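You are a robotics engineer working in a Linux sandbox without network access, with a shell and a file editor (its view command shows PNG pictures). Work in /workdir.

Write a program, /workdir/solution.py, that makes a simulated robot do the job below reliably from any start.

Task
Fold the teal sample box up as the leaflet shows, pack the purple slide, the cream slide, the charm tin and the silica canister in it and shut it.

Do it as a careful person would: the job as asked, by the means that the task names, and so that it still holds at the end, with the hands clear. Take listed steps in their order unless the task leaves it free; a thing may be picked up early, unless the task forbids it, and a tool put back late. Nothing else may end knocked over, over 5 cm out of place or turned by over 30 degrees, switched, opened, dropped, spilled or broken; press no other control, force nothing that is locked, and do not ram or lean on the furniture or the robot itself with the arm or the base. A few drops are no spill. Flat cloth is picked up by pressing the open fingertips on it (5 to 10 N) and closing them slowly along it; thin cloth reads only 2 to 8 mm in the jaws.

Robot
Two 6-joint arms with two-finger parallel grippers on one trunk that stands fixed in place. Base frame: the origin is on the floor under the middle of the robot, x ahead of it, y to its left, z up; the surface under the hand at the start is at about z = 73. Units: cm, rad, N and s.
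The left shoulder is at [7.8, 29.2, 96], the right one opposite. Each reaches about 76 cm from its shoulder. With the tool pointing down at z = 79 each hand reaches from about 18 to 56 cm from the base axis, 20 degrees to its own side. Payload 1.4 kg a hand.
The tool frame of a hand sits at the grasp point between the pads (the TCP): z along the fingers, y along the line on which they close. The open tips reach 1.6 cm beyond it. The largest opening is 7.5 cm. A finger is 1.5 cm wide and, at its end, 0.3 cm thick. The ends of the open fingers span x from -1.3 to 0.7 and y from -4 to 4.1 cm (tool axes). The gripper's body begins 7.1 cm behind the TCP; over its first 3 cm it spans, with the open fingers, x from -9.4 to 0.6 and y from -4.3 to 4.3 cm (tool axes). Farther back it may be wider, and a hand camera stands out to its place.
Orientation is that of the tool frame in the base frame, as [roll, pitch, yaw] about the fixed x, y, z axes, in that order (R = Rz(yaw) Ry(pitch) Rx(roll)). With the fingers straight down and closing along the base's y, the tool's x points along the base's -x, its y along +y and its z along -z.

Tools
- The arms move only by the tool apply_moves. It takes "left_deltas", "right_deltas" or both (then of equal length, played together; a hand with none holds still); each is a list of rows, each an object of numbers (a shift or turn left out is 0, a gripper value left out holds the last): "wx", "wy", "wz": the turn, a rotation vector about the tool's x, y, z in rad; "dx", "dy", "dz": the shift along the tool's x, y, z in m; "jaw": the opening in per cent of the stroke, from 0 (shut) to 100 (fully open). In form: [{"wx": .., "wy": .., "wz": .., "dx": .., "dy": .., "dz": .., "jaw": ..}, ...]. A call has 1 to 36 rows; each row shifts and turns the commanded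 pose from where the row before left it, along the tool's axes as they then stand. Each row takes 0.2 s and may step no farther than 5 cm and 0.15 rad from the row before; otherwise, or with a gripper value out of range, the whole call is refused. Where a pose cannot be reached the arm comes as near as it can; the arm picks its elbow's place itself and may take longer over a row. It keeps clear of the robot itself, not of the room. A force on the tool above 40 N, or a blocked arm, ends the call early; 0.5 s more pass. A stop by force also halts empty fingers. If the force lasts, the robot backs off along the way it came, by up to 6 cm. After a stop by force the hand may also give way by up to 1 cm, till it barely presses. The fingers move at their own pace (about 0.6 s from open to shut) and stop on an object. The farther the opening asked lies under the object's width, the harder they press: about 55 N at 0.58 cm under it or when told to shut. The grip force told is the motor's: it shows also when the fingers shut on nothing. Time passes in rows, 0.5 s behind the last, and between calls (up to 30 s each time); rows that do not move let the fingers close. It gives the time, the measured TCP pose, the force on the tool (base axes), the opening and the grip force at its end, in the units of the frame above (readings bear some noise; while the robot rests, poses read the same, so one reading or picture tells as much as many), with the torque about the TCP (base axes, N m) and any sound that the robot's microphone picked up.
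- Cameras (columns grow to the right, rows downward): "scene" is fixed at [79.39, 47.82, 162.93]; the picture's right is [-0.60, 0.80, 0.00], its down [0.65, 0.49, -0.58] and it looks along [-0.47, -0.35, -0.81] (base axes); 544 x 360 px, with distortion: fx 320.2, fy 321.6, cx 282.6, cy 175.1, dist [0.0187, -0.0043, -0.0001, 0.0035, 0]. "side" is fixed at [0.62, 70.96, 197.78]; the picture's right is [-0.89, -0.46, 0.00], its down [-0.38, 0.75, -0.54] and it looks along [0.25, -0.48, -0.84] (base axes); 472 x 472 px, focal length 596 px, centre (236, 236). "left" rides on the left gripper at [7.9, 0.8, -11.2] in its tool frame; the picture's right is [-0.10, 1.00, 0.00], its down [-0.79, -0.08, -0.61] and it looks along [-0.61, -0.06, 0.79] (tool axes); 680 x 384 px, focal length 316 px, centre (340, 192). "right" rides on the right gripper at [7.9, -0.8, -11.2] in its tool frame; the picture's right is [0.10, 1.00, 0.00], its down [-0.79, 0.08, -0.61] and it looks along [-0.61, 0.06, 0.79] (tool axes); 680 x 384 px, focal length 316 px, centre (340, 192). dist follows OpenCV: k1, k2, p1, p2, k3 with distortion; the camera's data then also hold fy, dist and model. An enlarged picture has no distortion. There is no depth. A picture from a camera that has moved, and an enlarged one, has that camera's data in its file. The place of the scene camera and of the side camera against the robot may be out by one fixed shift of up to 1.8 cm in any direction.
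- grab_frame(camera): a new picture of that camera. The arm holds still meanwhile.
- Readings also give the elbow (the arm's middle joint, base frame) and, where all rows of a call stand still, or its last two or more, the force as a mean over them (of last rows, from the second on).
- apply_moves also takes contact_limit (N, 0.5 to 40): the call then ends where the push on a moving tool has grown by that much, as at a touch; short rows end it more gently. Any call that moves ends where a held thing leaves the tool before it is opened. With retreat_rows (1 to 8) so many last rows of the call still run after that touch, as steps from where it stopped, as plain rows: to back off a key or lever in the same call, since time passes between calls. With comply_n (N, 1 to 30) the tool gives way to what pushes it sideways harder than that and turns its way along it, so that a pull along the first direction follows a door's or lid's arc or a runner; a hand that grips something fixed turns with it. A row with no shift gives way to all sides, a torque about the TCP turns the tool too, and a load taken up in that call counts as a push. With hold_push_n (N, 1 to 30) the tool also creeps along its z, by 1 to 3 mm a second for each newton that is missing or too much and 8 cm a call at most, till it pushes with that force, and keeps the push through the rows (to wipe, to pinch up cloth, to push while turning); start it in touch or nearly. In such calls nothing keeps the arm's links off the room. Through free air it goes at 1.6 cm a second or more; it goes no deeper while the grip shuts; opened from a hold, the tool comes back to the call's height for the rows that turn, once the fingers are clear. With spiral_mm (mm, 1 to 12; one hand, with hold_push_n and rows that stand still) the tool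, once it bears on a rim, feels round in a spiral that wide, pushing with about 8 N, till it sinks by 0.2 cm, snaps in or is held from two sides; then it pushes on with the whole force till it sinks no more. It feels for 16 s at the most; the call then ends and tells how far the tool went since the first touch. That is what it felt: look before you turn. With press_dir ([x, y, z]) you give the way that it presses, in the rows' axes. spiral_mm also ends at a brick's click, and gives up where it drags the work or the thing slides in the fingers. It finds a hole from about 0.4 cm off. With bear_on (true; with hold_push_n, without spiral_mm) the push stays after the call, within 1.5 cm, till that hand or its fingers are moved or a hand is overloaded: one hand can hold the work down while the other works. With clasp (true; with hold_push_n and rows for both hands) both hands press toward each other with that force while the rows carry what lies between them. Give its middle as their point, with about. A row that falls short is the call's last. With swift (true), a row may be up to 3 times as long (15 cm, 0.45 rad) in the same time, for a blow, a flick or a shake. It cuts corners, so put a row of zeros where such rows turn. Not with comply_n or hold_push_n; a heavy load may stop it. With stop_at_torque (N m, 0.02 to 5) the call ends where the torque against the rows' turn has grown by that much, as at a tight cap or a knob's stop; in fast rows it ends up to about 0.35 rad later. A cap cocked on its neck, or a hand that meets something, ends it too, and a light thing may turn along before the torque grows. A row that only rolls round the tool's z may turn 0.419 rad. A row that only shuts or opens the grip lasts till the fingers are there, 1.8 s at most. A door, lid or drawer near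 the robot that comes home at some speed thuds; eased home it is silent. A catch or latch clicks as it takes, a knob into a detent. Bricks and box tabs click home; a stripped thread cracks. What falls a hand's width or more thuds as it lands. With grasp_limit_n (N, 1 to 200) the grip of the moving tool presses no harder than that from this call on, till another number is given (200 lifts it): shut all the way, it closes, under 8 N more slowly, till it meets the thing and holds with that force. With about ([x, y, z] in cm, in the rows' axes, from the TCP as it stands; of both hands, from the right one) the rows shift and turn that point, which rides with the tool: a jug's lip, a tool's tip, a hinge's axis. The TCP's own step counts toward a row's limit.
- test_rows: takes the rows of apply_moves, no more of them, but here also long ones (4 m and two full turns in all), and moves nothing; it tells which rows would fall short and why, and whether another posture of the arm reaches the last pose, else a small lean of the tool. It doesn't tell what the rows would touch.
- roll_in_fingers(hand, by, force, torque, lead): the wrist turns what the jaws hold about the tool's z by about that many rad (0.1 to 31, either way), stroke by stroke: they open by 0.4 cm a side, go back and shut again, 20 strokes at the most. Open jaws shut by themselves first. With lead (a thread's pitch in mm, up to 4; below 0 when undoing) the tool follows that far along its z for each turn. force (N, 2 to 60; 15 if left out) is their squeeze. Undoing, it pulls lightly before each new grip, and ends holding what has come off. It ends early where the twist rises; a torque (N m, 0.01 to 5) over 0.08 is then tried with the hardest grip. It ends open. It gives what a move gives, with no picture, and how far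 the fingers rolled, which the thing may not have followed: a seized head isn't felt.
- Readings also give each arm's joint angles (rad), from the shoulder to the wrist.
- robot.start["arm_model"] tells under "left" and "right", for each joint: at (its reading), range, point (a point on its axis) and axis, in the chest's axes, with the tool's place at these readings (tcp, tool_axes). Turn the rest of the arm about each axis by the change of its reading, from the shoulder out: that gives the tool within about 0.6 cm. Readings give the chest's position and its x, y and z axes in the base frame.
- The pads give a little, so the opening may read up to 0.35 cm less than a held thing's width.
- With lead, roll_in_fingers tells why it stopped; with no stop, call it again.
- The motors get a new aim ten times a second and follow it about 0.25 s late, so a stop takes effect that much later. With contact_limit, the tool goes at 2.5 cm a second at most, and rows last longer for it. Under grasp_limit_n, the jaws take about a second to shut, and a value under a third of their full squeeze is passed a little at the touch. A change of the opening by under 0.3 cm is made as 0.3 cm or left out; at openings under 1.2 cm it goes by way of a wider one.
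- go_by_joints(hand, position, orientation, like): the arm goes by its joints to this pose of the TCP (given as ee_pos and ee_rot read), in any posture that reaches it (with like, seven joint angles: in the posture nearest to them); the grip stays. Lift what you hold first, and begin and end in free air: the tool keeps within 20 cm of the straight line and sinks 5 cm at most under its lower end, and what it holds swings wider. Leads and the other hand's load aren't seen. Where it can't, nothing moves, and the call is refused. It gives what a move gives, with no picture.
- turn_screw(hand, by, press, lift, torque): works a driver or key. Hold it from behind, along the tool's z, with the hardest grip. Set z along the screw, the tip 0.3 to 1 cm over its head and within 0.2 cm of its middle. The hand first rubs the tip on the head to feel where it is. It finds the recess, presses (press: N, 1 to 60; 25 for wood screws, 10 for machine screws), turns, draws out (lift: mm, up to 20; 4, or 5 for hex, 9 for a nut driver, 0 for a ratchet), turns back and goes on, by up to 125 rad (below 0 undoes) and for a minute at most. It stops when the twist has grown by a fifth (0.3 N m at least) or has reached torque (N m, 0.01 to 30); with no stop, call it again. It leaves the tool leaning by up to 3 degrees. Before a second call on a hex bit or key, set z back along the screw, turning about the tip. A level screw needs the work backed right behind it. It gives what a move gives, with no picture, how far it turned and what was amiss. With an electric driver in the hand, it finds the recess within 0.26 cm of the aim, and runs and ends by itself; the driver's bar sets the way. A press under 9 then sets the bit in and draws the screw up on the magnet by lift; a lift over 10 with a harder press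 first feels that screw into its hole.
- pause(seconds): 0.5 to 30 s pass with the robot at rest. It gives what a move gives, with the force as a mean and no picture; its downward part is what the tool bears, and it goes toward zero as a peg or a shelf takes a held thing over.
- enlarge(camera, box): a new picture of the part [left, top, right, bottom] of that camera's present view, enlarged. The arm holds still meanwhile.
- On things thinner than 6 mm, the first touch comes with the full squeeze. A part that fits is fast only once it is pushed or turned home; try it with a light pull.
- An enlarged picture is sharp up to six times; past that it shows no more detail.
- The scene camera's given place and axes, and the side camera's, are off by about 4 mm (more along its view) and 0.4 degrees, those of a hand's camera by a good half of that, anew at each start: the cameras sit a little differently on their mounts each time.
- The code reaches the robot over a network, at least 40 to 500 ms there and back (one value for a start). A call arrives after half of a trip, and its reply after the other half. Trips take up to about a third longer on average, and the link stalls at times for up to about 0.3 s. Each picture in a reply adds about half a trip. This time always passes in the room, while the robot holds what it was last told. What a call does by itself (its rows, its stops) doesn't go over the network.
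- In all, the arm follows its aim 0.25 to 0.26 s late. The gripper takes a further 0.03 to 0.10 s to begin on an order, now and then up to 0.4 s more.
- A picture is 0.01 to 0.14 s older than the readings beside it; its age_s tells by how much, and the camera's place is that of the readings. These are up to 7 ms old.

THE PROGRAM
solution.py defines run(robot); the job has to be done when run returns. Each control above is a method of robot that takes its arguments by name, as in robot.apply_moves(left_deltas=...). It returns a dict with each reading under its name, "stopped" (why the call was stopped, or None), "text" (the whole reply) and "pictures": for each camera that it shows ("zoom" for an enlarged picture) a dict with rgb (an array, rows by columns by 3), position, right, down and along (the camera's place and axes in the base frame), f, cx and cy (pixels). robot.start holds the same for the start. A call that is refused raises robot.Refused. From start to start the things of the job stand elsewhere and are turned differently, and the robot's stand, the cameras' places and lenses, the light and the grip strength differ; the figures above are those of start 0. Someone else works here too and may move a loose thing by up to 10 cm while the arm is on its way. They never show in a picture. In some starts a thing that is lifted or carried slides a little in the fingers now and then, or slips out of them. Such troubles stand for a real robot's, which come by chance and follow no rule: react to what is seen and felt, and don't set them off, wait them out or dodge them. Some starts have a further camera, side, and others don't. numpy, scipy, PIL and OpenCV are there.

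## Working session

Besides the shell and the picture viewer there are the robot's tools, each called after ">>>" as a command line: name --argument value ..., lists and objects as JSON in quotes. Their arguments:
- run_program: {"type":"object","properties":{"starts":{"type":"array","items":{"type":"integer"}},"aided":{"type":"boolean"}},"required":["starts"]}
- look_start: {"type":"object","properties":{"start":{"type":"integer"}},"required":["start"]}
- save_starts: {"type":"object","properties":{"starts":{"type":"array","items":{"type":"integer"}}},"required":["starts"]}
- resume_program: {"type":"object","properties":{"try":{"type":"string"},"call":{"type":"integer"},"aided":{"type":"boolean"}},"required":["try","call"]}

Start 0 reads:
time_s: 0.0
left_ee_pos: [36.74, 14.17, 94.05]
left_ee_rot: [-3.14, -0.006, 3.138]
left_ft_force: [-0.4, 0.0, -0.7]
left_wrist_torque: [-0.02, -0.01, 0.04]
left_gripper_width: 7.5
left_grasp_force: 0.1
left_joint angles: [0.422, 0.45, 0.0, 1.429, 1.267, 1.567, 0.419]
left_elbow: [18.3, 24.49, 119.79]
right_ee_pos: [34.92, -18.4, 94.07]
right_ee_rot: [3.137, 0.0, 3.14]
right_ft_force: [0.8, -0.4, -0.4]
right_wrist_torque: [0.01, -0.03, 0.01]
right_gripper_width: 7.5
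right_grasp_force: 0.0
right_joint angles: [0.333, 0.318, 0.0, 1.613, 1.21, 1.566, 0.333]
right_elbow: [15.69, -26.72, 121.12]
chest position: [-0.01, 0.01, 96.0]
chest axes: [[1.0, -0.0004, 0.0], [0.0004, 1.0, 0.0], [0.0, 0.0, 1.0]]
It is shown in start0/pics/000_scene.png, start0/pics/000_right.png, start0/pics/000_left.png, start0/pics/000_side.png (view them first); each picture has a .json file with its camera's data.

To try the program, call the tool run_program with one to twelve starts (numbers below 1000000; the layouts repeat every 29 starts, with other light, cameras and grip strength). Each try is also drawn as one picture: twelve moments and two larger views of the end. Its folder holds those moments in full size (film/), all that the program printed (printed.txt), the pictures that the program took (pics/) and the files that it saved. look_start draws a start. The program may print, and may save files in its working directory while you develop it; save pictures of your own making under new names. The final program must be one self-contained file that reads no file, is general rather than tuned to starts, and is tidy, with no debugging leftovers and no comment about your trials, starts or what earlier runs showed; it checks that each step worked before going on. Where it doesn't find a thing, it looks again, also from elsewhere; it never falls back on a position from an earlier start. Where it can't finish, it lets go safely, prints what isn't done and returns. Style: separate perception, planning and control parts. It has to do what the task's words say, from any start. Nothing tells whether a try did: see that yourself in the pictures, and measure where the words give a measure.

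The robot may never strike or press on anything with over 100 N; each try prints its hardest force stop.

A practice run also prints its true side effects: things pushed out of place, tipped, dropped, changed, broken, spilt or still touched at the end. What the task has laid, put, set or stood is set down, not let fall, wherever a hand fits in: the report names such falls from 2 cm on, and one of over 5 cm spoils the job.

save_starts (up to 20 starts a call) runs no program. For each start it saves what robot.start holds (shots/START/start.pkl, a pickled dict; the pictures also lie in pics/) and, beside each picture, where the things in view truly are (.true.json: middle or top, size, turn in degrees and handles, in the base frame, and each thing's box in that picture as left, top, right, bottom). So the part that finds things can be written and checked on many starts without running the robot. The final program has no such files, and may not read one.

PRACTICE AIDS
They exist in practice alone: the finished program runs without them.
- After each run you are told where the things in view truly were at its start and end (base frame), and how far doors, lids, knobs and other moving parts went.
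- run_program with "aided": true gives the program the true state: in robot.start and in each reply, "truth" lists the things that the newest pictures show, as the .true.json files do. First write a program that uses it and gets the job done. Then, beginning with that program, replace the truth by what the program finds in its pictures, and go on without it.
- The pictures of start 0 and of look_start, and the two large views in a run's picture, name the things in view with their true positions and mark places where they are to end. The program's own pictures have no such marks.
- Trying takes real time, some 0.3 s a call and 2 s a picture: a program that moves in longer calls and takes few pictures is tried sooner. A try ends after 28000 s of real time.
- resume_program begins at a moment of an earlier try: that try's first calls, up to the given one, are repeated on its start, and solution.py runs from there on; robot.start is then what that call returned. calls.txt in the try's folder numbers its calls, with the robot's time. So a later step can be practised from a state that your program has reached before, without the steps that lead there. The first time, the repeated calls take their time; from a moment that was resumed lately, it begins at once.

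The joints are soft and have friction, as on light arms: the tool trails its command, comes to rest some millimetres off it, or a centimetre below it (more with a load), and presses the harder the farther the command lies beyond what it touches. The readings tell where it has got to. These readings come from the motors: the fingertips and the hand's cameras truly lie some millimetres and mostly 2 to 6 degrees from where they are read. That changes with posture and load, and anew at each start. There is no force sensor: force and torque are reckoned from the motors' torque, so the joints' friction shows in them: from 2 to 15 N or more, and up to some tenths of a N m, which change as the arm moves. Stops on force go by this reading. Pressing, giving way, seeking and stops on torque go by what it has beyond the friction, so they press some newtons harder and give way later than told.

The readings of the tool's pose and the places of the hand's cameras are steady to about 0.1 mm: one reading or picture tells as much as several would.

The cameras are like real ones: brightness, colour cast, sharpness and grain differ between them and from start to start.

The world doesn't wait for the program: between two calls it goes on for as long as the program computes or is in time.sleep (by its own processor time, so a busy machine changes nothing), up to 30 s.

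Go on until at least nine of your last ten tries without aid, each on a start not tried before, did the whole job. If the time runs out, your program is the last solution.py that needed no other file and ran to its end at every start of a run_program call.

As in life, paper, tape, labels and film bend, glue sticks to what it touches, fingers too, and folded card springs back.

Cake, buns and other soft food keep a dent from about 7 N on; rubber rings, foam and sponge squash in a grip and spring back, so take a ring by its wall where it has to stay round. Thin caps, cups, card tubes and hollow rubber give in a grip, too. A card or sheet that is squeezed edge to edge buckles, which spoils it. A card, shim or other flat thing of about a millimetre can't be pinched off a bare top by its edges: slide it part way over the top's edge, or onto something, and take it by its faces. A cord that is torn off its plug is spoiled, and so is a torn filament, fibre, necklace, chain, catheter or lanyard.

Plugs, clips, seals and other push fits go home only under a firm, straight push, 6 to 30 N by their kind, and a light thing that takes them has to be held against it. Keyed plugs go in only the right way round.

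```bash
cd /workdir; ls -laR . | head -50; cat start0/pics/*.json; nproc; free -g; python3 -c "import cv2, scipy, numpy, sys; print(cv2.__version__, scipy.__version__, numpy.__version__, sys.version)"; pip list 2>/dev/null | head -80
```

```text
.:
total 16
drwxr-xr-x  4 agent agent 4096 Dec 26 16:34 .
drwxr-xr-x 22 root  root  4096 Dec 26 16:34 ..
drwxr-xr-x  2 agent agent 4096 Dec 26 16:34 pics
drwxr-xr-x  3 agent agent 4096 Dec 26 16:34 start0

./pics:
total 8
drwxr-xr-x 2 agent agent 4096 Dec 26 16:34 .
drwxr-xr-x 4 agent agent 4096 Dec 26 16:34 ..

./start0:
total 12
drwxr-xr-x 3 agent agent 4096 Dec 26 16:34 .
drwxr-xr-x 4 agent agent 4096 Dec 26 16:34 ..
drwxr-xr-x 2 agent agent 4096 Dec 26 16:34 pics

./start0/pics:
total 1364
drwxr-xr-x 2 agent agent   4096 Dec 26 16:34 .
drwxr-xr-x 3 agent agent   4096 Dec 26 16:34 ..
-rw-r--r-- 1 agent agent    197 Jan  1  1970 000_left.json
-rw-r--r-- 1 agent agent 357009 Jan  1  1970 000_left.png
-rw-r--r-- 1 agent agent    195 Jan  1  1970 000_right.json
-rw-r--r-- 1 agent agent 307023 Jan  1  1970 000_right.png
-rw-r--r-- 1 agent agent    274 Jan  1  1970 000_scene.json
-rw-r--r-- 1 agent agent 349441 Jan  1  1970 000_scene.png
-rw-r--r-- 1 agent agent    194 Jan  1  1970 000_side.json
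-rw-r--r-- 1 agent agent 349155 Jan  1  1970 000_side.png
{"position": [29.02, 14.89, 105.32], "right": [0.1005, 0.995, -0.0016], "down": [0.7902, -0.0788, 0.6078], "along": [0.6046, -0.0624, -0.7942], "f": 316.5, "cx": 340.0, "cy": 192.0, "age_s": 0.138}{"position": [26.91, -19.23, 105.3], "right": [-0.0967, 0.9953, 0.0059], "down": [0.7875, 0.0728, 0.6121], "along": [0.6087, 0.0638, -0.7909], "f": 316.5, "cx": 340.0, "cy": 192.0, "age_s": 0.11}{"position": [79.39, 47.82, 162.93], "right": [-0.6021, 0.7984, 0.0], "down": [0.6484, 0.489, -0.5835], "along": [-0.4659, -0.3514, -0.8121], "f": 320.2, "cx": 282.6, "cy": 175.1, "fy": 321.6, "dist": [0.0187, -0.0043, -0.0001, 0.0035, 0], "model": "radial", "age_s": 0.136}{"position": [0.62, 70.96, 197.78], "right": [-0.8891, -0.4576, 0.0], "down": [-0.3844, 0.7469, -0.5426], "along": [0.2483, -0.4825, -0.84], "f": 596.2, "cx": 236.0, "cy": 236.0, "age_s": 0.132}2
               total        used        free      shared  buff/cache   available
Mem:               3           0           3           0           0           3
Swap:              0           0           0
4.12.0 1.16.1 2.3.5 3.13.15 (main, Aug  5 2026, 12:25:43) [GCC 15.3.0]
```

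View /workdir/start0/pics/000_scene.png

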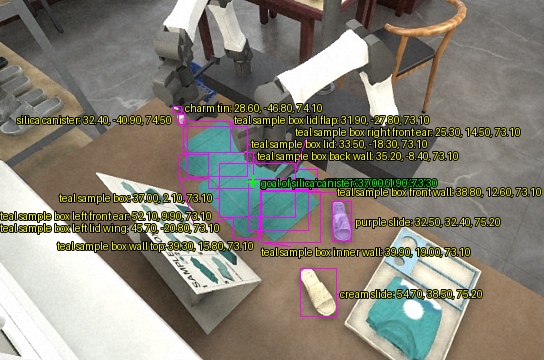

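View /workdir/start0/pics/000_right.png

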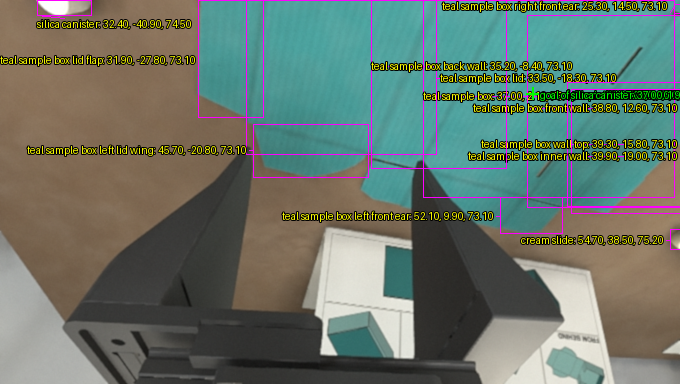

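View /workdir/start0/pics/000_left.png

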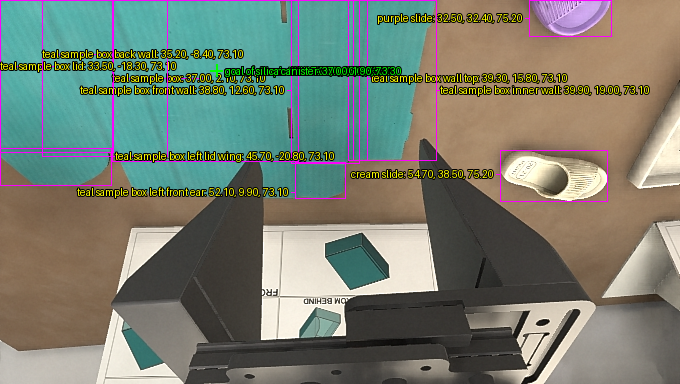

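View /workdir/start0/pics/000_side.png

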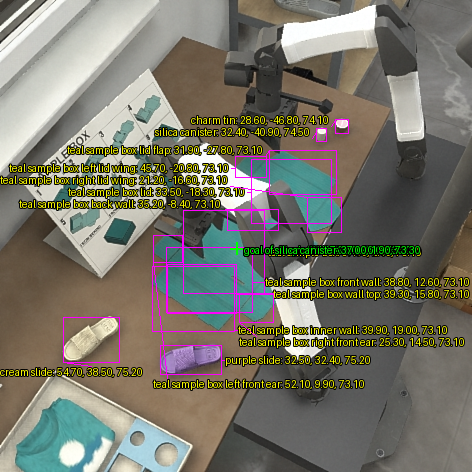

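>>> save_starts --starts '[0,1,2,3,4,5,6,7,8,9,10,11,12,13,14,15,16,17,18,19]'

```text
shots/0: start.pkl, pics/000_scene.true.json, pics/000_right.true.json, pics/000_left.true.json, pics/000_side.true.json
shots/1: start.pkl, pics/000_scene.true.json, pics/000_right.true.json, pics/000_left.true.json, pics/000_side.true.json
shots/2: start.pkl, pics/000_scene.true.json, pics/000_right.true.json, pics/000_left.true.json, pics/000_side.true.json
shots/3: start.pkl, pics/000_scene.true.json, pics/000_right.true.json, pics/000_left.true.json, pics/000_side.true.json
shots/4: start.pkl, pics/000_scene.true.json, pics/000_right.true.json, pics/000_left.true.json, pics/000_side.true.json
shots/5: start.pkl, pics/000_scene.true.json, pics/000_right.true.json, pics/000_left.true.json, pics/000_side.true.json
shots/6: start.pkl, pics/000_scene.true.json, pics/000_right.true.json, pics/000_left.true.json, pics/000_side.true.json
shots/7: start.pkl, pics/000_scene.true.json, pics/000_right.true.json, pics/000_left.true.json, pics/000_side.true.json
shots/8: start.pkl, pics/000_scene.true.json, pics/000_right.true.json, pics/000_left.true.json, pics/000_side.true.json
shots/9: start.pkl, pics/000_scene.true.json, pics/000_right.true.json, pics/000_left.true.json, pics/000_side.true.json
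shots/10: start.pkl, pics/000_scene.true.json, pics/000_right.true.json, pics/000_left.true.json, pics/000_side.true.json
shots/11: start.pkl, pics/000_scene.true.json, pics/000_right.true.json, pics/000_left.true.json, pics/000_side.true.json
shots/12: start.pkl, pics/000_scene.true.json, pics/000_right.true.json, pics/000_left.true.json, pics/000_side.true.json
shots/13: start.pkl, pics/000_scene.true.json, pics/000_right.true.json, pics/000_left.true.json, pics/000_side.true.json
shots/14: start.pkl, pics/000_scene.true.json, pics/000_right.true.json, pics/000_left.true.json, pics/000_side.true.json
shots/15: start.pkl, pics/000_scene.true.json, pics/000_right.true.json, pics/000_left.true.json, pics/000_side.true.json
shots/16: start.pkl, pics/000_scene.true.json, pics/000_right.true.json, pics/000_left.true.json, pics/000_side.true.json
shots/17: start.pkl, pics/000_scene.true.json, pics/000_right.true.json, pics/000_left.true.json, pics/000_side.true.json
shots/18: start.pkl, pics/000_scene.true.json, pics/000_right.true.json, pics/000_left.true.json, pics/000_side.true.json
shots/19: start.pkl, pics/000_scene.true.json, pics/000_right.true.json, pics/000_left.true.json, pics/000_side.true.json
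```

```bash
cd /workdir; ls shots/0 shots/0/pics; cat shots/0/pics/000_scene.true.json; echo; python3 -c "
import pickle
d=pickle.load(open('shots/0/start.pkl','rb'))
for k,v in d.items():
    if k=='pictures':
        for c,p in v.items(): print(c,{a:(b if a!='rgb' else b.shape) for a,b in p.items()})
    else: print(k,':',v)
"
```

```text
shots/0:
pics
start.pkl

shots/0/pics:
000_left.json
000_left.png
000_left.true.json
000_right.json
000_right.png
000_right.true.json
000_scene.json
000_scene.png
000_scene.true.json
000_side.json
000_side.png
000_side.true.json
{"time_s": 0.0, "things": [{"name": "teal sample box", "centre": [37.0, 2.1, 73.1], "size": [21.3, 15.3, 0.3], "yaw": 170.0, "tilt": 0, "foot_top_z": [73.0, 73.3], "box": [219, 163, 295, 217]}, {"name": "purple slide", "centre": [32.5, 32.4, 75.2], "size": [5.3, 13.4, 4.4], "yaw": -51.0, "tilt": 0, "foot_top_z": [73.0, 77.4], "box": [332, 201, 351, 241]}, {"name": "teal sample box inside", "top": [37.0, 1.9, 73.3], "size": [18.6, 11.6], "yaw": 170.0}, {"name": "cream slide", "centre": [54.7, 38.5, 75.2], "size": [5.3, 13.4, 4.4], "yaw": -23.0, "tilt": 0, "foot_top_z": [73.0, 77.4], "box": [300, 268, 336, 316]}, {"name": "charm tin", "centre": [28.6, -46.8, 74.1], "size": [3.5, 3.5, 2.2], "yaw": -79.0, "tilt": 0, "foot_top_z": [73.0, 75.2], "box": [173, 106, 181, 113]}, {"name": "silica canister", "centre": [32.4, -40.9, 74.5], "size": [2.4, 2.4, 3.0], "yaw": -26.0, "tilt": 0, "foot_top_z": [73.0, 76.0], "box": [178, 114, 185, 124]}, {"name": "teal sample box front wall", "centre": [38.8, 12.6, 73.1], "moves": "turns", "axis": [0.99, -0.17, 0.0], "pivot": [38.3, 9.7, 73.1], "now": -0.0, "shut_open": [90.0, 0.0], "box": [248, 179, 308, 230]}, {"name": "teal sample box lid", "centre": [33.5, -18.3, 73.1], "moves":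 "turns", "axis": [-0.99, 0.17, 0.0], "pivot": [34.7, -11.3, 73.1], "now": -0.0, "shut_open": [90.0, 0.0], "box": [187, 126, 247, 176]}, {"name": "teal sample box wall top", "centre": [39.3, 15.8, 73.1], "moves": "turns", "axis": [0.99, -0.17, 0.0], "pivot": [39.3, 15.5, 73.1], "now": -0.0, "shut_open": [90.0, 0.0], "box": [260, 190, 308, 230]}, {"name": "teal sample box inner wall", "centre": [39.9, 19.0, 73.1], "handles": [[40.2, 21.1, 73.1]], "moves": "turns", "axis": [0.99, -0.17, 0.0], "pivot": [39.4, 16.1, 73.1], "now": -0.0, "shut_open": [90.0, 0.0], "box": [261, 191, 320, 242]}, {"name": "teal sample box lid flap", "centre": [31.9, -27.8, 73.1], "handles": [[31.6, -29.6, 73.1]], "moves": "turns", "axis": [-0.99, 0.17, 0.0], "pivot": [32.3, -25.4, 73.1], "now": -0.0, "shut_open": [90.0, 0.0], "box": [183, 121, 230, 152]}, {"name": "teal sample box back wall", "centre": [35.2, -8.4, 73.1], "moves": "turns", "axis": [-0.99, 0.17, 0.0], "pivot": [35.7, -5.4, 73.1], "now": -0.0, "shut_open": [90.0, 0.0], "box": [208, 152, 253, 188]}, {"name": "teal sample box left lid wing", "centre": [45.7, -20.8, 73.1], "handles": [[47.5, -22.5, 73.1]], "moves": "turns", "axis": [-0.17, -0.99, 0.0], "pivot": [43.6, -20.0, 73.1], "now": 0.0, "shut_open": [90.0, 0.0], "box": [179, 154, 208, 178]}, {"name": "teal sample box right front ear", "centre": [25.3, 14.5, 73.1], "handles": [[26.1, 16.7, 73.1]], "moves": "turns", "axis": [0.99, -0.17, 0.0], "pivot": [24.7, 11.6, 73.1], "now": -0.0, "shut_open": [90.0, 0.0], "box": [295, 169, 317, 189]}, {"name": "teal sample box right lid wing", "centre": [21.2, -16.6, 73.1], "handles": [[18.9, -17.7, 73.1]], "moves": "turns", "axis": [0.17, 0.99, 0.0], "pivot": [23.4, -16.6, 73.1], "now": 0.0, "shut_open": [90.0, 0.0]}, {"name": "teal sample box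 left front ear", "centre": [52.1, 9.9, 73.1], "handles": [[51.4, 12.4, 73.1]], "moves": "turns", "axis": [0.99, -0.17, 0.0], "pivot": [51.7, 7.0, 73.1], "now": -0.0, "shut_open": [90.0, 0.0], "box": [233, 217, 258, 238]}]}
stopped : None
text : time_s: 0.0
left_ee_pos: [36.74, 14.17, 94.05]
left_ee_rot: [-3.14, -0.006, 3.138]
left_ft_force: [-0.4, 0.0, -0.7]
left_wrist_torque: [-0.02, -0.01, 0.04]
left_gripper_width: 7.5
left_grasp_force: 0.1
left_joint angles: [0.422, 0.45, 0.0, 1.429, 1.267, 1.567, 0.419]
left_elbow: [18.3, 24.49, 119.79]
right_ee_pos: [34.92, -18.4, 94.07]
right_ee_rot: [3.137, 0.0, 3.14]
right_ft_force: [0.8, -0.4, -0.4]
right_wrist_torque: [0.01, -0.03, 0.01]
right_gripper_width: 7.5
right_grasp_force: 0.0
right_joint angles: [0.333, 0.318, 0.0, 1.613, 1.21, 1.566, 0.333]
right_elbow: [15.69, -26.72, 121.12]
chest position: [-0.01, 0.01, 96.0]
chest axes: [[1.0, -0.0004, 0.0], [0.0004, 1.0, 0.0], [0.0, 0.0, 1.0]]
time_s : 0.0
left_ee_pos : [36.74, 14.17, 94.05]
left_ee_rot : [-3.14, -0.006, 3.138]
left_ft_force : [-0.4, 0.0, -0.7]
left_wrist_torque : [-0.02, -0.01, 0.04]
left_gripper_width : 7.5
left_grasp_force : 0.1
left_joint angles : [0.422, 0.45, 0.0, 1.429, 1.267, 1.567, 0.419]
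left_elbow : [18.3, 24.49, 119.79]
right_ee_pos : [34.92, -18.4, 94.07]
right_ee_rot : [3.137, 0.0, 3.14]
right_ft_force : [0.8, -0.4, -0.4]
right_wrist_torque : [0.01, -0.03, 0.01]
right_gripper_width : 7.5
right_grasp_force : 0.0
right_joint angles : [0.333, 0.318, 0.0, 1.613, 1.21, 1.566, 0.333]
right_elbow : [15.69, -26.72, 121.12]
chest position : [-0.01, 0.01, 96.0]
chest axes : [[1.0, -0.0004, 0.0], [0.0004, 1.0, 0.0], [0.0, 0.0, 1.0]]
scene {'position': array([ 79.39,  47.82, 162.93]), 'right': array([-0.6021,  0.7984,  0.    ]), 'down': array([ 0.6484,  0.489 , -0.5835]), 'along': array([-0.4659, -0.3514, -0.8121]), 'f': 320.2, 'cx': 282.6, 'cy': 175.1, 'fy': 321.6, 'dist': array([ 0.0187, -0.0043, -0.0001,  0.0035,  0.    ]), 'model': 'radial', 'age_s': 0.136, 'rgb': (360, 544, 3)}
right {'position': array([ 26.91, -19.23, 105.3 ]), 'right': array([-0.0967,  0.9953,  0.0059]), 'down': array([0.7875, 0.0728, 0.6121]), 'along': array([ 0.6087,  0.0638, -0.7909]), 'f': 316.5, 'cx': 340.0, 'cy': 192.0, 'age_s': 0.11, 'rgb': (384, 680, 3)}
left {'position': array([ 29.02,  14.89, 105.32]), 'right': array([ 0.1005,  0.995 , -0.0016]), 'down': array([ 0.7902, -0.0788,  0.6078]), 'along': array([ 0.6046, -0.0624, -0.7942]), 'f': 316.5, 'cx': 340.0, 'cy': 192.0, 'age_s': 0.138, 'rgb': (384, 680, 3)}
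side {'position': array([  0.62,  70.96, 197.78]), 'right': array([-0.8891, -0.4576,  0.    ]), 'down': array([-0.3844,  0.7469, -0.5426]), 'along': array([ 0.2483, -0.4825, -0.84  ]), 'f': 596.2, 'cx': 236.0, 'cy': 236.0, 'age_s': 0.132, 'rgb': (472, 472, 3)}
arm_model : {'left': {'at': [0.42202, 0.45012, 0.0, 1.42942, 1.26676, 1.56713, 0.4194], 'range': [[-2.58309, 3.01942], [-1.53589, 2.05949], [0.0, 0.0], [0.03491, 3.05433], [-1.53589, 1.53589], [0.03491, 3.10669], [-2.05949, 2.05949]], 'point': [[6.0, 30.0, -4.09], [7.82, 29.18, 0.0], [7.82, 29.18, 0.0], [18.3, 24.48, 23.77], [41.26, 14.17, 22.04], [44.83, 12.57, 14.62], [41.21, 14.18, 11.11]], 'axis': [[0.0, 0.0, -1.0], [0.4095, 0.9123, 0.0], [0.0, 0.0, 0.0], [0.4095, 0.9123, 0.0], [0.4095, 0.9123, 0.0], [0.9123, -0.4095, -0.0046], [0.0057, 0.0014, 1.0]], 'slides': [False, False, False, False, False, False, False], 'tcp': [36.73, 14.17, -1.96], 'tool_axes': [[-1.0, 0.0025, 0.0057], [0.0025, 1.0, -0.0014], [-0.0057, -0.0014, -1.0]]}, 'right': {'at': [0.33249, 0.31713, 0.0, 1.61303, 1.21021, 1.56539, 0.33301], 'range': [[-2.58309, 3.01942], [-1.53589, 2.05949], [0.0, 0.0], [0.03491, 3.05433], [-1.53589, 1.53589], [0.03491, 3.10669], [-2.05949, 2.05949]], 'point': [[6.0, -30.0, -4.09], [7.89, -29.34, 0.0], [7.89, -29.34, 0.0], [15.67, -26.66, 25.08], [39.34, -18.48, 22.08], [43.09, -17.19, 14.69], [39.35, -18.46, 11.15]], 'axis': [[0.0, 0.0, 1.0], [-0.3265, 0.9452, 0.0], [0.0, 0.0, 0.0], [-0.3265, 0.9452, 0.0], [-0.3265, 0.9452, 0.0], [-0.9452, -0.3265, -0.0011], [-0.0007, 0.0055, -1.0]], 'slides': [False, False, False, False, False, False, False], 'tcp': [34.94, -18.39, -1.94], 'tool_axes': [[-1.0, 0.0005, 0.0007], [0.0005, 1.0, 0.0055], [-0.0007, 0.0055, -1.0]]}}
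```

>>> save_starts --starts '[20,21,22,23,24,25,26,27,28,29,30,31,32,33,34,35,36,37,38,39]'

```text
shots/20: start.pkl, pics/000_scene.true.json, pics/000_right.true.json, pics/000_left.true.json, pics/000_side.true.json
shots/21: start.pkl, pics/000_scene.true.json, pics/000_right.true.json, pics/000_left.true.json, pics/000_side.true.json
shots/22: start.pkl, pics/000_scene.true.json, pics/000_right.true.json, pics/000_left.true.json, pics/000_side.true.json
shots/23: start.pkl, pics/000_scene.true.json, pics/000_right.true.json, pics/000_left.true.json, pics/000_side.true.json
shots/24: start.pkl, pics/000_scene.true.json, pics/000_right.true.json, pics/000_left.true.json, pics/000_side.true.json
shots/25: start.pkl, pics/000_scene.true.json, pics/000_right.true.json, pics/000_left.true.json, pics/000_side.true.json
shots/26: start.pkl, pics/000_scene.true.json, pics/000_right.true.json, pics/000_left.true.json, pics/000_side.true.json
shots/27: start.pkl, pics/000_scene.true.json, pics/000_right.true.json, pics/000_left.true.json, pics/000_side.true.json
shots/28: start.pkl, pics/000_scene.true.json, pics/000_right.true.json, pics/000_left.true.json, pics/000_side.true.json
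shots/29: start.pkl, pics/000_scene.true.json, pics/000_right.true.json, pics/000_left.true.json, pics/000_side.true.json
shots/30: start.pkl, pics/000_scene.true.json, pics/000_right.true.json, pics/000_left.true.json, pics/000_side.true.json
shots/31: start.pkl, pics/000_scene.true.json, pics/000_right.true.json, pics/000_left.true.json, pics/000_side.true.json
shots/32: start.pkl, pics/000_scene.true.json, pics/000_right.true.json, pics/000_left.true.json, pics/000_side.true.json
shots/33: start.pkl, pics/000_scene.true.json, pics/000_right.true.json, pics/000_left.true.json, pics/000_side.true.json
shots/34: start.pkl, pics/000_scene.true.json, pics/000_right.true.json, pics/000_left.true.json, pics/000_side.true.json
shots/35: start.pkl, pics/000_scene.true.json, pics/000_right.true.json, pics/000_left.true.json, pics/000_side.true.json
shots/36: start.pkl, pics/000_scene.true.json, pics/000_right.true.json, pics/000_left.true.json, pics/000_side.true.json
shots/37: start.pkl, pics/000_scene.true.json, pics/000_right.true.json, pics/000_left.true.json, pics/000_side.true.json
shots/38: start.pkl, pics/000_scene.true.json, pics/000_right.true.json, pics/000_left.true.json, pics/000_side.true.json
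shots/39: start.pkl, pics/000_scene.true.json, pics/000_right.true.json, pics/000_left.true.json, pics/000_side.true.json
```

```bash
cd /workdir; mkdir -p tmp; cat > tmp/ls.py <<'E'
import json,glob,pickle,numpy as np
for s in range(40):
    T={}
    for f in glob.glob(f'shots/{s}/pics/*.true.json'):
        for t in json.load(open(f))['things']: T[t['name']]=t
    d=pickle.load(open(f'shots/{s}/start.pkl','rb'))
    print(s, list(d['pictures'].keys()), d['left_ee_pos'], d['right_ee_pos'])
    for n,t in T.items():
        if 'size' in t: print('    ',n,t.get('centre',t.get('top')),t['size'],t['yaw'])
E
python3 tmp/ls.py
python3 -c "
from PIL import Image
ims=[Image.open(f'shots/{s}/pics/000_scene.png') for s in range(12)]
print([i.size for i in ims])
W=Image.new('RGB',(544*3,360*4))
for i,m in enumerate(ims): W.paste(m,(544*(i%3),360*(i//3)))
W.save('tmp/a.png')
"
```

```text
0 ['scene', 'right', 'left', 'side'] [36.74, 14.17, 94.05] [34.92, -18.4, 94.07]
     teal sample box [37.0, 2.1, 73.1] [21.3, 15.3, 0.3] 170.0
     purple slide [32.5, 32.4, 75.2] [5.3, 13.4, 4.4] -51.0
     teal sample box inside [37.0, 1.9, 73.3] [18.6, 11.6] 170.0
     cream slide [54.7, 38.5, 75.2] [5.3, 13.4, 4.4] -23.0
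     charm tin [28.6, -46.8, 74.1] [3.5, 3.5, 2.2] -79.0
     silica canister [32.4, -40.9, 74.5] [2.4, 2.4, 3.0] -26.0
1 ['scene', 'right', 'left', 'side'] [30.78, 13.94, 102.02] [30.68, -13.18, 100.48]
     teal sample box [41.2, 4.8, 73.1] [21.3, 15.3, 0.3] 161.0
     purple slide [39.0, 35.6, 75.2] [5.3, 13.4, 4.4] -84.0
     teal sample box inside [41.1, 4.6, 73.3] [18.6, 11.6] 161.0
     cream slide [63.1, 36.7, 75.2] [5.3, 13.4, 4.4] -53.0
     charm tin [31.9, -32.4, 74.1] [3.5, 3.5, 2.2] 32.0
     silica canister [56.2, -42.4, 74.5] [2.4, 2.4, 3.0] -149.0
2 ['scene', 'right', 'left', 'side'] [31.16, 11.85, 97.63] [35.78, -16.67, 94.06]
     teal sample box [40.6, 3.1, 73.1] [21.3, 15.3, 0.3] 144.0
     purple slide [34.3, 33.4, 75.2] [5.3, 13.4, 4.4] -147.0
     teal sample box inside [40.5, 3.0, 73.3] [18.6, 11.6] 144.0
     cream slide [53.7, 33.9, 75.2] [5.3, 13.4, 4.4] 83.0
     charm tin [46.5, -37.5, 74.1] [3.5, 3.5, 2.2] -114.0
     silica canister [40.7, -39.0, 74.5] [2.4, 2.4, 3.0] -165.0
3 ['scene', 'right', 'left', 'side'] [26.21, 8.04, 99.66] [34.34, -19.37, 96.75]
     teal sample box [34.2, -10.7, 73.1] [21.3, 15.3, 0.3] 26.0
     purple slide [32.2, 28.2, 75.2] [5.3, 13.4, 4.4] 69.0
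     teal sample box inside [34.1, -10.6, 73.3] [18.6, 11.6] 26.0
     cream slide [51.5, 25.4, 75.2] [5.3, 13.4, 4.4] -46.0
     charm tin [25.0, -33.8, 74.1] [3.5, 3.5, 2.2] 148.0
     silica canister [42.8, -41.1, 74.5] [2.4, 2.4, 3.0] 19.0
4 ['scene', 'right', 'left', 'side'] [32.91, 22.13, 94.16] [26.44, -6.76, 101.1]
     teal sample box [41.2, 5.8, 73.1] [21.3, 15.3, 0.3] -179.0
     purple slide [29.1, 44.7, 75.2] [5.3, 13.4, 4.4] -108.0
     teal sample box inside [41.2, 5.6, 73.3] [18.6, 11.6] -179.0
     cream slide [52.5, 45.4, 75.2] [5.3, 13.4, 4.4] 34.0
     charm tin [26.9, -25.5, 74.1] [3.5, 3.5, 2.2] 13.0
     silica canister [43.0, -36.8, 74.5] [2.4, 2.4, 3.0] 57.0
5 ['scene', 'right', 'left', 'side'] [32.71, 7.26, 94.09] [33.89, -20.27, 94.06]
     teal sample box [44.2, -2.7, 73.1] [21.3, 15.3, 0.3] 166.0
     purple slide [29.7, 23.4, 75.2] [5.3, 13.4, 4.4] -172.0
     teal sample box inside [44.1, -2.9, 73.3] [18.6, 11.6] 166.0
     cream slide [51.4, 31.9, 75.2] [5.3, 13.4, 4.4] -149.0
     charm tin [53.8, -52.2, 74.1] [3.5, 3.5, 2.2] -57.0
     silica canister [41.6, -44.8, 74.5] [2.4, 2.4, 3.0] 54.0
6 ['scene', 'right', 'left', 'side'] [29.14, 16.47, 97.79] [32.37, -8.55, 94.07]
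     teal sample box [47.1, 8.1, 73.1] [21.3, 15.3, 0.3] -162.0
     purple slide [39.3, 40.2, 75.2] [5.3, 13.4, 4.4] 136.0
     teal sample box inside [47.1, 7.9, 73.3] [18.6, 11.6] -162.0
     cream slide [63.0, 40.5, 75.2] [5.3, 13.4, 4.4] -146.0
     charm tin [47.8, -36.2, 74.1] [3.5, 3.5, 2.2] 135.0
     silica canister [34.5, -18.7, 74.5] [2.4, 2.4, 3.0] 144.0
7 ['scene', 'right', 'left', 'side'] [24.43, 48.54, 99.81] [35.07, -49.56, 94.21]
     teal sample box [51.7, 7.7, 73.1] [21.3, 15.3, 0.3] 160.0
     purple slide [67.1, 48.0, 75.2] [5.3, 13.4, 4.4] -82.0
     teal sample box inside [51.6, 7.5, 73.3] [18.6, 11.6] 160.0
     cream slide [45.1, 38.8, 75.2] [5.3, 13.4, 4.4] 104.0
     charm tin [67.9, -30.0, 74.1] [3.5, 3.5, 2.2] -22.0
     silica canister [55.0, -36.5, 74.5] [2.4, 2.4, 3.0] -144.0
8 ['scene', 'right', 'left', 'side'] [25.47, 9.66, 100.39] [33.45, -20.85, 98.9]
     teal sample box [45.9, -2.9, 73.1] [21.3, 15.3, 0.3] -170.0
     purple slide [39.2, 28.6, 75.2] [5.3, 13.4, 4.4] 152.0
     teal sample box inside [46.0, -3.1, 73.3] [18.6, 11.6] -170.0
     cream slide [69.6, 29.7, 75.2] [5.3, 13.4, 4.4] -18.0
     charm tin [33.6, -37.3, 74.1] [3.5, 3.5, 2.2] -136.0
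     silica canister [55.0, -44.3, 74.5] [2.4, 2.4, 3.0] 54.0
9 ['scene', 'right', 'left', 'side'] [27.88, 18.37, 102.44] [26.62, -6.07, 97.65]
     teal sample box [50.0, 12.4, 73.1] [21.3, 15.3, 0.3] 172.0
     purple slide [37.5, 38.5, 75.2] [5.3, 13.4, 4.4] -16.0
     teal sample box inside [50.0, 12.3, 73.3] [18.6, 11.6] 172.0
     cream slide [55.8, 45.2, 75.2] [5.3, 13.4, 4.4] -7.0
     charm tin [53.7, -26.7, 74.1] [3.5, 3.5, 2.2] 125.0
     silica canister [32.2, -26.6, 74.5] [2.4, 2.4, 3.0] 161.0
10 ['scene', 'right', 'left', 'side'] [29.05, 56.4, 94.21] [32.11, -9.29, 94.19]
     teal sample box [48.9, 5.0, 73.1] [21.3, 15.3, 0.3] 149.0
     purple slide [50.2, 50.4, 75.2] [5.3, 13.4, 4.4] 180.0
     teal sample box inside [48.8, 4.8, 73.3] [18.6, 11.6] 149.0
     cream slide [69.4, 48.5, 75.2] [5.3, 13.4, 4.4] 176.0
     charm tin [50.1, -29.1, 74.1] [3.5, 3.5, 2.2] 100.0
     silica canister [57.1, -25.5, 74.5] [2.4, 2.4, 3.0] 60.0
     gift tray [50.0, 75.0, 74.1] [23.0, 34.5, 2.2] -90.0
11 ['scene', 'right', 'left', 'side'] [31.56, 23.86, 96.48] [37.75, -45.33, 94.13]
     teal sample box [49.9, 10.1, 73.1] [21.3, 15.3, 0.3] 158.0
     purple slide [46.6, 49.1, 75.2] [5.3, 13.4, 4.4] 26.0
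     teal sample box inside [49.9, 10.0, 73.3] [18.6, 11.6] 158.0
     cream slide [71.4, 46.0, 75.2] [5.3, 13.4, 4.4] -132.0
     charm tin [66.8, -7.3, 74.1] [3.5, 3.5, 2.2] 130.0
     silica canister [73.4, -11.3, 74.5] [2.4, 2.4, 3.0] -54.0
12 ['scene', 'right', 'left', 'side'] [32.68, 7.52, 94.08] [28.9, -26.78, 99.14]
     teal sample box [43.2, -16.0, 73.1] [21.3, 15.3, 0.3] -164.0
     purple slide [48.9, 25.5, 75.2] [5.3, 13.4, 4.4] -54.0
     teal sample box inside [43.2, -16.1, 73.3] [18.6, 11.6] -164.0
     cream slide [63.0, 19.7, 75.2] [5.3, 13.4, 4.4] -8.0
     charm tin [52.6, -52.9, 74.1] [3.5, 3.5, 2.2] -174.0
     silica canister [32.2, -40.3, 74.5] [2.4, 2.4, 3.0] -109.0
13 ['scene', 'right', 'left', 'side'] [36.23, 15.82, 94.17] [34.08, -50.85, 94.15]
     teal sample box [43.2, 0.3, 73.1] [21.3, 15.3, 0.3] 146.0
     purple slide [29.5, 48.9, 75.2] [5.3, 13.4, 4.4] 136.0
     teal sample box inside [43.1, 0.1, 73.3] [18.6, 11.6] 146.0
     cream slide [51.0, 32.0, 75.2] [5.3, 13.4, 4.4] -83.0
     charm tin [55.8, -22.0, 74.1] [3.5, 3.5, 2.2] -85.0
     silica canister [42.1, -39.8, 74.5] [2.4, 2.4, 3.0] 38.0
14 ['scene', 'right', 'left', 'side'] [35.91, 16.56, 94.24] [30.85, -12.86, 97.71]
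     teal sample box [45.1, 4.3, 73.1] [21.3, 15.3, 0.3] -144.0
     purple slide [49.4, 43.4, 75.2] [5.3, 13.4, 4.4] -153.0
     teal sample box inside [45.2, 4.1, 73.3] [18.6, 11.6] -144.0
     cream slide [61.4, 31.7, 75.2] [5.3, 13.4, 4.4] -168.0
     charm tin [50.4, -33.5, 74.1] [3.5, 3.5, 2.2] -116.0
     silica canister [44.0, -31.8, 74.5] [2.4, 2.4, 3.0] -48.0
15 ['scene', 'right', 'left', 'side'] [25.33, 9.7, 101.2] [36.58, -22.92, 94.11]
     teal sample box [42.6, -6.1, 73.1] [21.3, 15.3, 0.3] 143.0
     purple slide [40.1, 35.6, 75.2] [5.3, 13.4, 4.4] 128.0
     teal sample box inside [42.5, -6.2, 73.3] [18.6, 11.6] 143.0
     cream slide [58.3, 33.3, 75.2] [5.3, 13.4, 4.4] -10.0
     charm tin [48.9, -48.5, 74.1] [3.5, 3.5, 2.2] -167.0
     silica canister [50.2, -36.3, 74.5] [2.4, 2.4, 3.0] -135.0
16 ['scene', 'right', 'left', 'side'] [36.19, 48.13, 93.89] [33.07, -21.62, 94.07]
     teal sample box [42.7, -4.7, 73.1] [21.3, 15.3, 0.3] 166.0
     purple slide [45.9, 32.1, 75.2] [5.3, 13.4, 4.4] -62.0
     teal sample box inside [42.7, -4.9, 73.3] [18.6, 11.6] 166.0
     cream slide [59.3, 21.6, 75.2] [5.3, 13.4, 4.4] -84.0
     charm tin [49.6, -43.3, 74.1] [3.5, 3.5, 2.2] 24.0
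     silica canister [36.1, -47.5, 74.5] [2.4, 2.4, 3.0] 172.0
     gift tray [50.0, 60.0, 74.1] [23.0, 34.5, 2.2] -90.0
     folded teal t-shirt [56.3, 59.9, 74.4] [16.3, 17.8, 2.0] -91.0
17 ['scene', 'right', 'left', 'side'] [31.68, 29.37, 100.53] [26.95, -4.57, 99.92]
     teal sample box [45.1, 15.6, 73.1] [21.3, 15.3, 0.3] 146.0
     purple slide [45.4, 52.1, 75.2] [5.3, 13.4, 4.4] -22.0
     teal sample box inside [45.0, 15.5, 73.3] [18.6, 11.6] 146.0
     cream slide [69.4, 39.1, 75.2] [5.3, 13.4, 4.4] 110.0
     charm tin [33.9, -21.0, 74.1] [3.5, 3.5, 2.2] 167.0
     silica canister [51.3, -26.4, 74.5] [2.4, 2.4, 3.0] 97.0
18 ['scene', 'right', 'left', 'side'] [35.55, 48.24, 94.45] [29.57, -15.38, 102.19]
     teal sample box [50.0, -9.1, 73.1] [21.3, 15.3, 0.3] -17.0
     purple slide [35.0, 34.2, 75.2] [5.3, 13.4, 4.4] -167.0
     teal sample box inside [50.1, -8.9, 73.3] [18.6, 11.6] -17.0
     cream slide [45.6, 29.7, 75.2] [5.3, 13.4, 4.4] 161.0
     charm tin [57.7, -43.4, 74.1] [3.5, 3.5, 2.2] -103.0
     silica canister [47.7, -42.6, 74.5] [2.4, 2.4, 3.0] -82.0
     gift tray [45.0, 55.0, 74.1] [23.0, 34.5, 2.2] -90.0
     folded teal t-shirt [51.3, 54.9, 74.4] [16.3, 17.8, 2.0] -91.0
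19 ['scene', 'right', 'left', 'side'] [33.75, 20.29, 94.11] [35.99, -47.54, 94.08]
     teal sample box [49.4, 12.1, 73.1] [21.3, 15.3, 0.3] -172.0
     purple slide [40.1, 41.7, 75.2] [5.3, 13.4, 4.4] 119.0
     teal sample box inside [49.4, 11.9, 73.3] [18.6, 11.6] -172.0
     cream slide [65.3, 37.4, 75.2] [5.3, 13.4, 4.4] -34.0
     charm tin [61.9, -25.0, 74.1] [3.5, 3.5, 2.2] -92.0
     silica canister [47.1, -27.4, 74.5] [2.4, 2.4, 3.0] -43.0
20 ['scene', 'right', 'left', 'side'] [25.1, 47.89, 101.43] [25.53, -9.5, 99.96]
     teal sample box [50.0, 6.3, 73.1] [21.3, 15.3, 0.3] 153.0
     purple slide [42.3, 38.3, 75.2] [5.3, 13.4, 4.4] -64.0
     teal sample box inside [49.9, 6.2, 73.3] [18.6, 11.6] 153.0
     cream slide [62.6, 42.0, 75.2] [5.3, 13.4, 4.4] 7.0
     charm tin [34.3, -34.0, 74.1] [3.5, 3.5, 2.2] 11.0
     silica canister [46.5, -41.3, 74.5] [2.4, 2.4, 3.0] 7.0
     gift tray [50.0, 65.0, 74.1] [23.0, 34.5, 2.2] -90.0
21 ['scene', 'right', 'left', 'side'] [25.88, 8.91, 101.33] [29.9, -14.95, 97.6]
     teal sample box [45.3, -2.4, 73.1] [21.3, 15.3, 0.3] -175.0
     purple slide [34.8, 26.5, 75.2] [5.3, 13.4, 4.4] 13.0
     teal sample box inside [45.3, -2.6, 73.3] [18.6, 11.6] -175.0
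     cream slide [51.4, 39.7, 75.2] [5.3, 13.4, 4.4] 122.0
     charm tin [42.1, -43.6, 74.1] [3.5, 3.5, 2.2] 103.0
     silica canister [39.2, -38.6, 74.5] [2.4, 2.4, 3.0] -12.0
22 ['scene', 'right', 'left', 'side'] [29.46, 26.32, 99.21] [37.84, -44.3, 93.83]
     teal sample box [32.4, 10.3, 73.1] [21.3, 15.3, 0.3] 6.0
     purple slide [30.4, 54.1, 75.2] [5.3, 13.4, 4.4] 112.0
     teal sample box inside [32.4, 10.5, 73.3] [18.6, 11.6] 6.0
     cream slide [53.0, 49.6, 75.2] [5.3, 13.4, 4.4] 173.0
     charm tin [44.8, -23.5, 74.1] [3.5, 3.5, 2.2] -149.0
     silica canister [51.3, -32.7, 74.5] [2.4, 2.4, 3.0] -132.0
23 ['scene', 'right', 'left', 'side'] [32.49, 6.77, 94.36] [29.73, -55.73, 94.01]
     teal sample box [43.0, -4.1, 73.1] [21.3, 15.3, 0.3] 168.0
     purple slide [38.1, 27.5, 75.2] [5.3, 13.4, 4.4] 36.0
     teal sample box inside [42.9, -4.3, 73.3] [18.6, 11.6] 168.0
     cream slide [56.9, 30.1, 75.2] [5.3, 13.4, 4.4] 48.0
     charm tin [42.2, -45.7, 74.1] [3.5, 3.5, 2.2] 133.0
     silica canister [68.3, -42.7, 74.5] [2.4, 2.4, 3.0] 55.0
24 ['scene', 'right', 'left', 'side'] [27.02, 3.45, 98.66] [31.65, -23.52, 102.3]
     teal sample box [49.6, -11.7, 73.1] [21.3, 15.3, 0.3] 162.0
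     purple slide [41.3, 21.5, 75.2] [5.3, 13.4, 4.4] 32.0
     teal sample box inside [49.6, -11.9, 73.3] [18.6, 11.6] 162.0
     cream slide [74.6, 25.9, 75.2] [5.3, 13.4, 4.4] 168.0
     charm tin [41.4, -53.6, 74.1] [3.5, 3.5, 2.2] -27.0
     silica canister [33.2, -47.2, 74.5] [2.4, 2.4, 3.0] -21.0
25 ['scene', 'right', 'left', 'side'] [33.05, 21.46, 97.97] [32.72, -6.48, 94.0]
     teal sample box [34.9, 12.7, 73.1] [21.3, 15.3, 0.3] -159.0
     purple slide [30.2, 43.9, 75.2] [5.3, 13.4, 4.4] -106.0
     teal sample box inside [35.0, 12.5, 73.3] [18.6, 11.6] -159.0
     cream slide [47.6, 42.6, 75.2] [5.3, 13.4, 4.4] -171.0
     charm tin [33.2, -33.6, 74.1] [3.5, 3.5, 2.2] 122.0
     silica canister [43.6, -30.3, 74.5] [2.4, 2.4, 3.0] 10.0
26 ['scene', 'right', 'left', 'side'] [33.59, 51.36, 94.18] [25.48, -47.11, 97.44]
     teal sample box [43.5, -5.6, 73.1] [21.3, 15.3, 0.3] 160.0
     purple slide [34.4, 38.9, 75.2] [5.3, 13.4, 4.4] -11.0
     teal sample box inside [43.5, -5.7, 73.3] [18.6, 11.6] 160.0
     cream slide [59.8, 36.4, 75.2] [5.3, 13.4, 4.4] -11.0
     charm tin [52.5, -47.1, 74.1] [3.5, 3.5, 2.2] -110.0
     silica canister [57.6, -25.2, 74.5] [2.4, 2.4, 3.0] -54.0
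     gift tray [45.0, 65.0, 74.1] [23.0, 34.5, 2.2] -90.0
     folded teal t-shirt [51.3, 64.9, 74.4] [16.3, 17.8, 2.0] -91.0
27 ['scene', 'right', 'left', 'side'] [25.63, 9.69, 100.93] [34.34, -19.47, 96.28]
     teal sample box [45.6, -2.6, 73.1] [21.3, 15.3, 0.3] 176.0
     purple slide [38.6, 28.1, 75.2] [5.3, 13.4, 4.4] 3.0
     teal sample box inside [45.6, -2.8, 73.3] [18.6, 11.6] 176.0
     cream slide [67.1, 30.6, 75.2] [5.3, 13.4, 4.4] -107.0
     charm tin [48.2, -53.2, 74.1] [3.5, 3.5, 2.2] -51.0
     silica canister [49.1, -45.8, 74.5] [2.4, 2.4, 3.0] 2.0
28 ['scene', 'right', 'left', 'side'] [25.6, 46.64, 99.89] [26.12, -7.63, 101.48]
     teal sample box [49.2, 5.8, 73.1] [21.3, 15.3, 0.3] 162.0
     purple slide [72.9, 24.1, 75.2] [5.3, 13.4, 4.4] 136.0
     teal sample box inside [49.1, 5.6, 73.3] [18.6, 11.6] 162.0
     cream slide [74.0, 36.7, 75.2] [5.3, 13.4, 4.4] 87.0
     charm tin [48.6, -31.6, 74.1] [3.5, 3.5, 2.2] -10.0
     silica canister [61.7, -35.8, 74.5] [2.4, 2.4, 3.0] 97.0
     gift tray [50.0, 65.0, 74.1] [23.0, 34.5, 2.2] -90.0
29 ['scene', 'right', 'left', 'side'] [27.02, 44.96, 97.5] [29.53, -15.67, 100.6]
     teal sample box [37.0, 2.1, 73.1] [21.3, 15.3, 0.3] 170.0
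     purple slide [32.5, 32.4, 75.2] [5.3, 13.4, 4.4] -51.0
     teal sample box inside [37.0, 1.9, 73.3] [18.6, 11.6] 170.0
     cream slide [54.7, 38.5, 75.2] [5.3, 13.4, 4.4] -23.0
     charm tin [28.6, -46.8, 74.1] [3.5, 3.5, 2.2] -79.0
     silica canister [32.4, -40.9, 74.5] [2.4, 2.4, 3.0] -26.0
     gift tray [40.0, 60.0, 74.1] [23.0, 34.5, 2.2] -90.0
     folded teal t-shirt [46.3, 59.9, 74.4] [16.3, 17.8, 2.0] -91.0
30 ['scene', 'right', 'left', 'side'] [29.6, 15.97, 97.83] [36.5, -14.75, 94.05]
     teal sample box [41.2, 4.8, 73.1] [21.3, 15.3, 0.3] 161.0
     purple slide [39.0, 35.6, 75.2] [5.3, 13.4, 4.4] -84.0
     teal sample box inside [41.1, 4.6, 73.3] [18.6, 11.6] 161.0
     cream slide [63.1, 36.7, 75.2] [5.3, 13.4, 4.4] -53.0
     charm tin [31.9, -32.4, 74.1] [3.5, 3.5, 2.2] 32.0
     silica canister [56.2, -42.4, 74.5] [2.4, 2.4, 3.0] -149.0
31 ['scene', 'right', 'left', 'side'] [36.82, 14.11, 94.02] [29.98, -14.58, 101.99]
     teal sample box [40.6, 3.1, 73.1] [21.3, 15.3, 0.3] 144.0
     purple slide [34.3, 33.4, 75.2] [5.3, 13.4, 4.4] -147.0
     teal sample box inside [40.5, 3.0, 73.3] [18.6, 11.6] 144.0
     cream slide [53.7, 33.9, 75.2] [5.3, 13.4, 4.4] 83.0
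     charm tin [46.5, -37.5, 74.1] [3.5, 3.5, 2.2] -114.0
     silica canister [40.7, -39.0, 74.5] [2.4, 2.4, 3.0] -165.0
32 ['scene', 'right', 'left', 'side'] [26.73, 6.16, 99.92] [36.8, -21.12, 94.14]
     teal sample box [34.2, -10.7, 73.1] [21.3, 15.3, 0.3] 26.0
     purple slide [32.2, 28.2, 75.2] [5.3, 13.4, 4.4] 69.0
     teal sample box inside [34.1, -10.6, 73.3] [18.6, 11.6] 26.0
     cream slide [51.5, 25.4, 75.2] [5.3, 13.4, 4.4] -46.0
     charm tin [25.0, -33.8, 74.1] [3.5, 3.5, 2.2] 148.0
     silica canister [42.8, -41.1, 74.5] [2.4, 2.4, 3.0] 19.0
33 ['scene', 'right', 'left', 'side'] [29.08, 16.38, 101.55] [32.41, -8.18, 94.06]
     teal sample box [41.2, 5.8, 73.1] [21.3, 15.3, 0.3] -179.0
     purple slide [29.1, 44.7, 75.2] [5.3, 13.4, 4.4] -108.0
     teal sample box inside [41.2, 5.6, 73.3] [18.6, 11.6] -179.0
     cream slide [52.5, 45.4, 75.2] [5.3, 13.4, 4.4] 34.0
     charm tin [26.9, -25.5, 74.1] [3.5, 3.5, 2.2] 13.0
     silica canister [43.0, -36.8, 74.5] [2.4, 2.4, 3.0] 57.0
34 ['scene', 'right', 'left', 'side'] [31.48, 11.05, 99.43] [28.51, -17.29, 101.26]
     teal sample box [44.2, -2.7, 73.1] [21.3, 15.3, 0.3] 166.0
     purple slide [29.7, 23.4, 75.2] [5.3, 13.4, 4.4] -172.0
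     teal sample box inside [44.1, -2.9, 73.3] [18.6, 11.6] 166.0
     cream slide [51.4, 31.9, 75.2] [5.3, 13.4, 4.4] -149.0
     charm tin [53.8, -52.2, 74.1] [3.5, 3.5, 2.2] -57.0
     silica canister [41.6, -44.8, 74.5] [2.4, 2.4, 3.0] 54.0
35 ['scene', 'right', 'left', 'side'] [34.58, 19.15, 94.09] [28.49, -43.19, 100.04]
     teal sample box [47.1, 8.1, 73.1] [21.3, 15.3, 0.3] -162.0
     purple slide [39.3, 40.2, 75.2] [5.3, 13.4, 4.4] 136.0
     teal sample box inside [47.1, 7.9, 73.3] [18.6, 11.6] -162.0
     cream slide [63.0, 40.5, 75.2] [5.3, 13.4, 4.4] -146.0
     charm tin [47.8, -36.2, 74.1] [3.5, 3.5, 2.2] 135.0
     silica canister [34.5, -18.7, 74.5] [2.4, 2.4, 3.0] 144.0
36 ['scene', 'right', 'left', 'side'] [34.2, 20.21, 94.11] [35.1, -49.47, 94.2]
     teal sample box [51.7, 7.7, 73.1] [21.3, 15.3, 0.3] 160.0
     purple slide [67.1, 48.0, 75.2] [5.3, 13.4, 4.4] -82.0
     teal sample box inside [51.6, 7.5, 73.3] [18.6, 11.6] 160.0
     cream slide [45.1, 38.8, 75.2] [5.3, 13.4, 4.4] 104.0
     charm tin [67.9, -30.0, 74.1] [3.5, 3.5, 2.2] -22.0
     silica canister [55.0, -36.5, 74.5] [2.4, 2.4, 3.0] -144.0
37 ['scene', 'right', 'left', 'side'] [32.12, 8.71, 94.16] [28.09, -18.07, 100.51]
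     teal sample box [45.9, -2.9, 73.1] [21.3, 15.3, 0.3] -170.0
     purple slide [39.2, 28.6, 75.2] [5.3, 13.4, 4.4] 152.0
     teal sample box inside [46.0, -3.1, 73.3] [18.6, 11.6] -170.0
     cream slide [69.6, 29.7, 75.2] [5.3, 13.4, 4.4] -18.0
     charm tin [33.6, -37.3, 74.1] [3.5, 3.5, 2.2] -136.0
     silica canister [55.0, -44.3, 74.5] [2.4, 2.4, 3.0] 54.0
38 ['scene', 'right', 'left', 'side'] [28.94, 16.59, 100.92] [26.99, -3.66, 94.08]
     teal sample box [50.0, 12.4, 73.1] [21.3, 15.3, 0.3] 172.0
     purple slide [37.5, 38.5, 75.2] [5.3, 13.4, 4.4] -16.0
     teal sample box inside [50.0, 12.3, 73.3] [18.6, 11.6] 172.0
     cream slide [55.8, 45.2, 75.2] [5.3, 13.4, 4.4] -7.0
     charm tin [53.7, -26.7, 74.1] [3.5, 3.5, 2.2] 125.0
     silica canister [32.2, -26.6, 74.5] [2.4, 2.4, 3.0] 161.0
39 ['scene', 'right', 'left', 'side'] [27.97, 18.16, 100.93] [32.16, -9.13, 94.18]
     teal sample box [48.9, 5.0, 73.1] [21.3, 15.3, 0.3] 149.0
     purple slide [50.2, 50.4, 75.2] [5.3, 13.4, 4.4] 180.0
     teal sample box inside [48.8, 4.8, 73.3] [18.6, 11.6] 149.0
     cream slide [69.4, 48.5, 75.2] [5.3, 13.4, 4.4] 176.0
     charm tin [50.1, -29.1, 74.1] [3.5, 3.5, 2.2] 100.0
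     silica canister [57.1, -25.5, 74.5] [2.4, 2.4, 3.0] 60.0
[(544, 360), (544, 360), (544, 360), (544, 360), (544, 360), (544, 360), (544, 360), (544, 360), (544, 360), (544, 360), (544, 360), (544, 360)]
```

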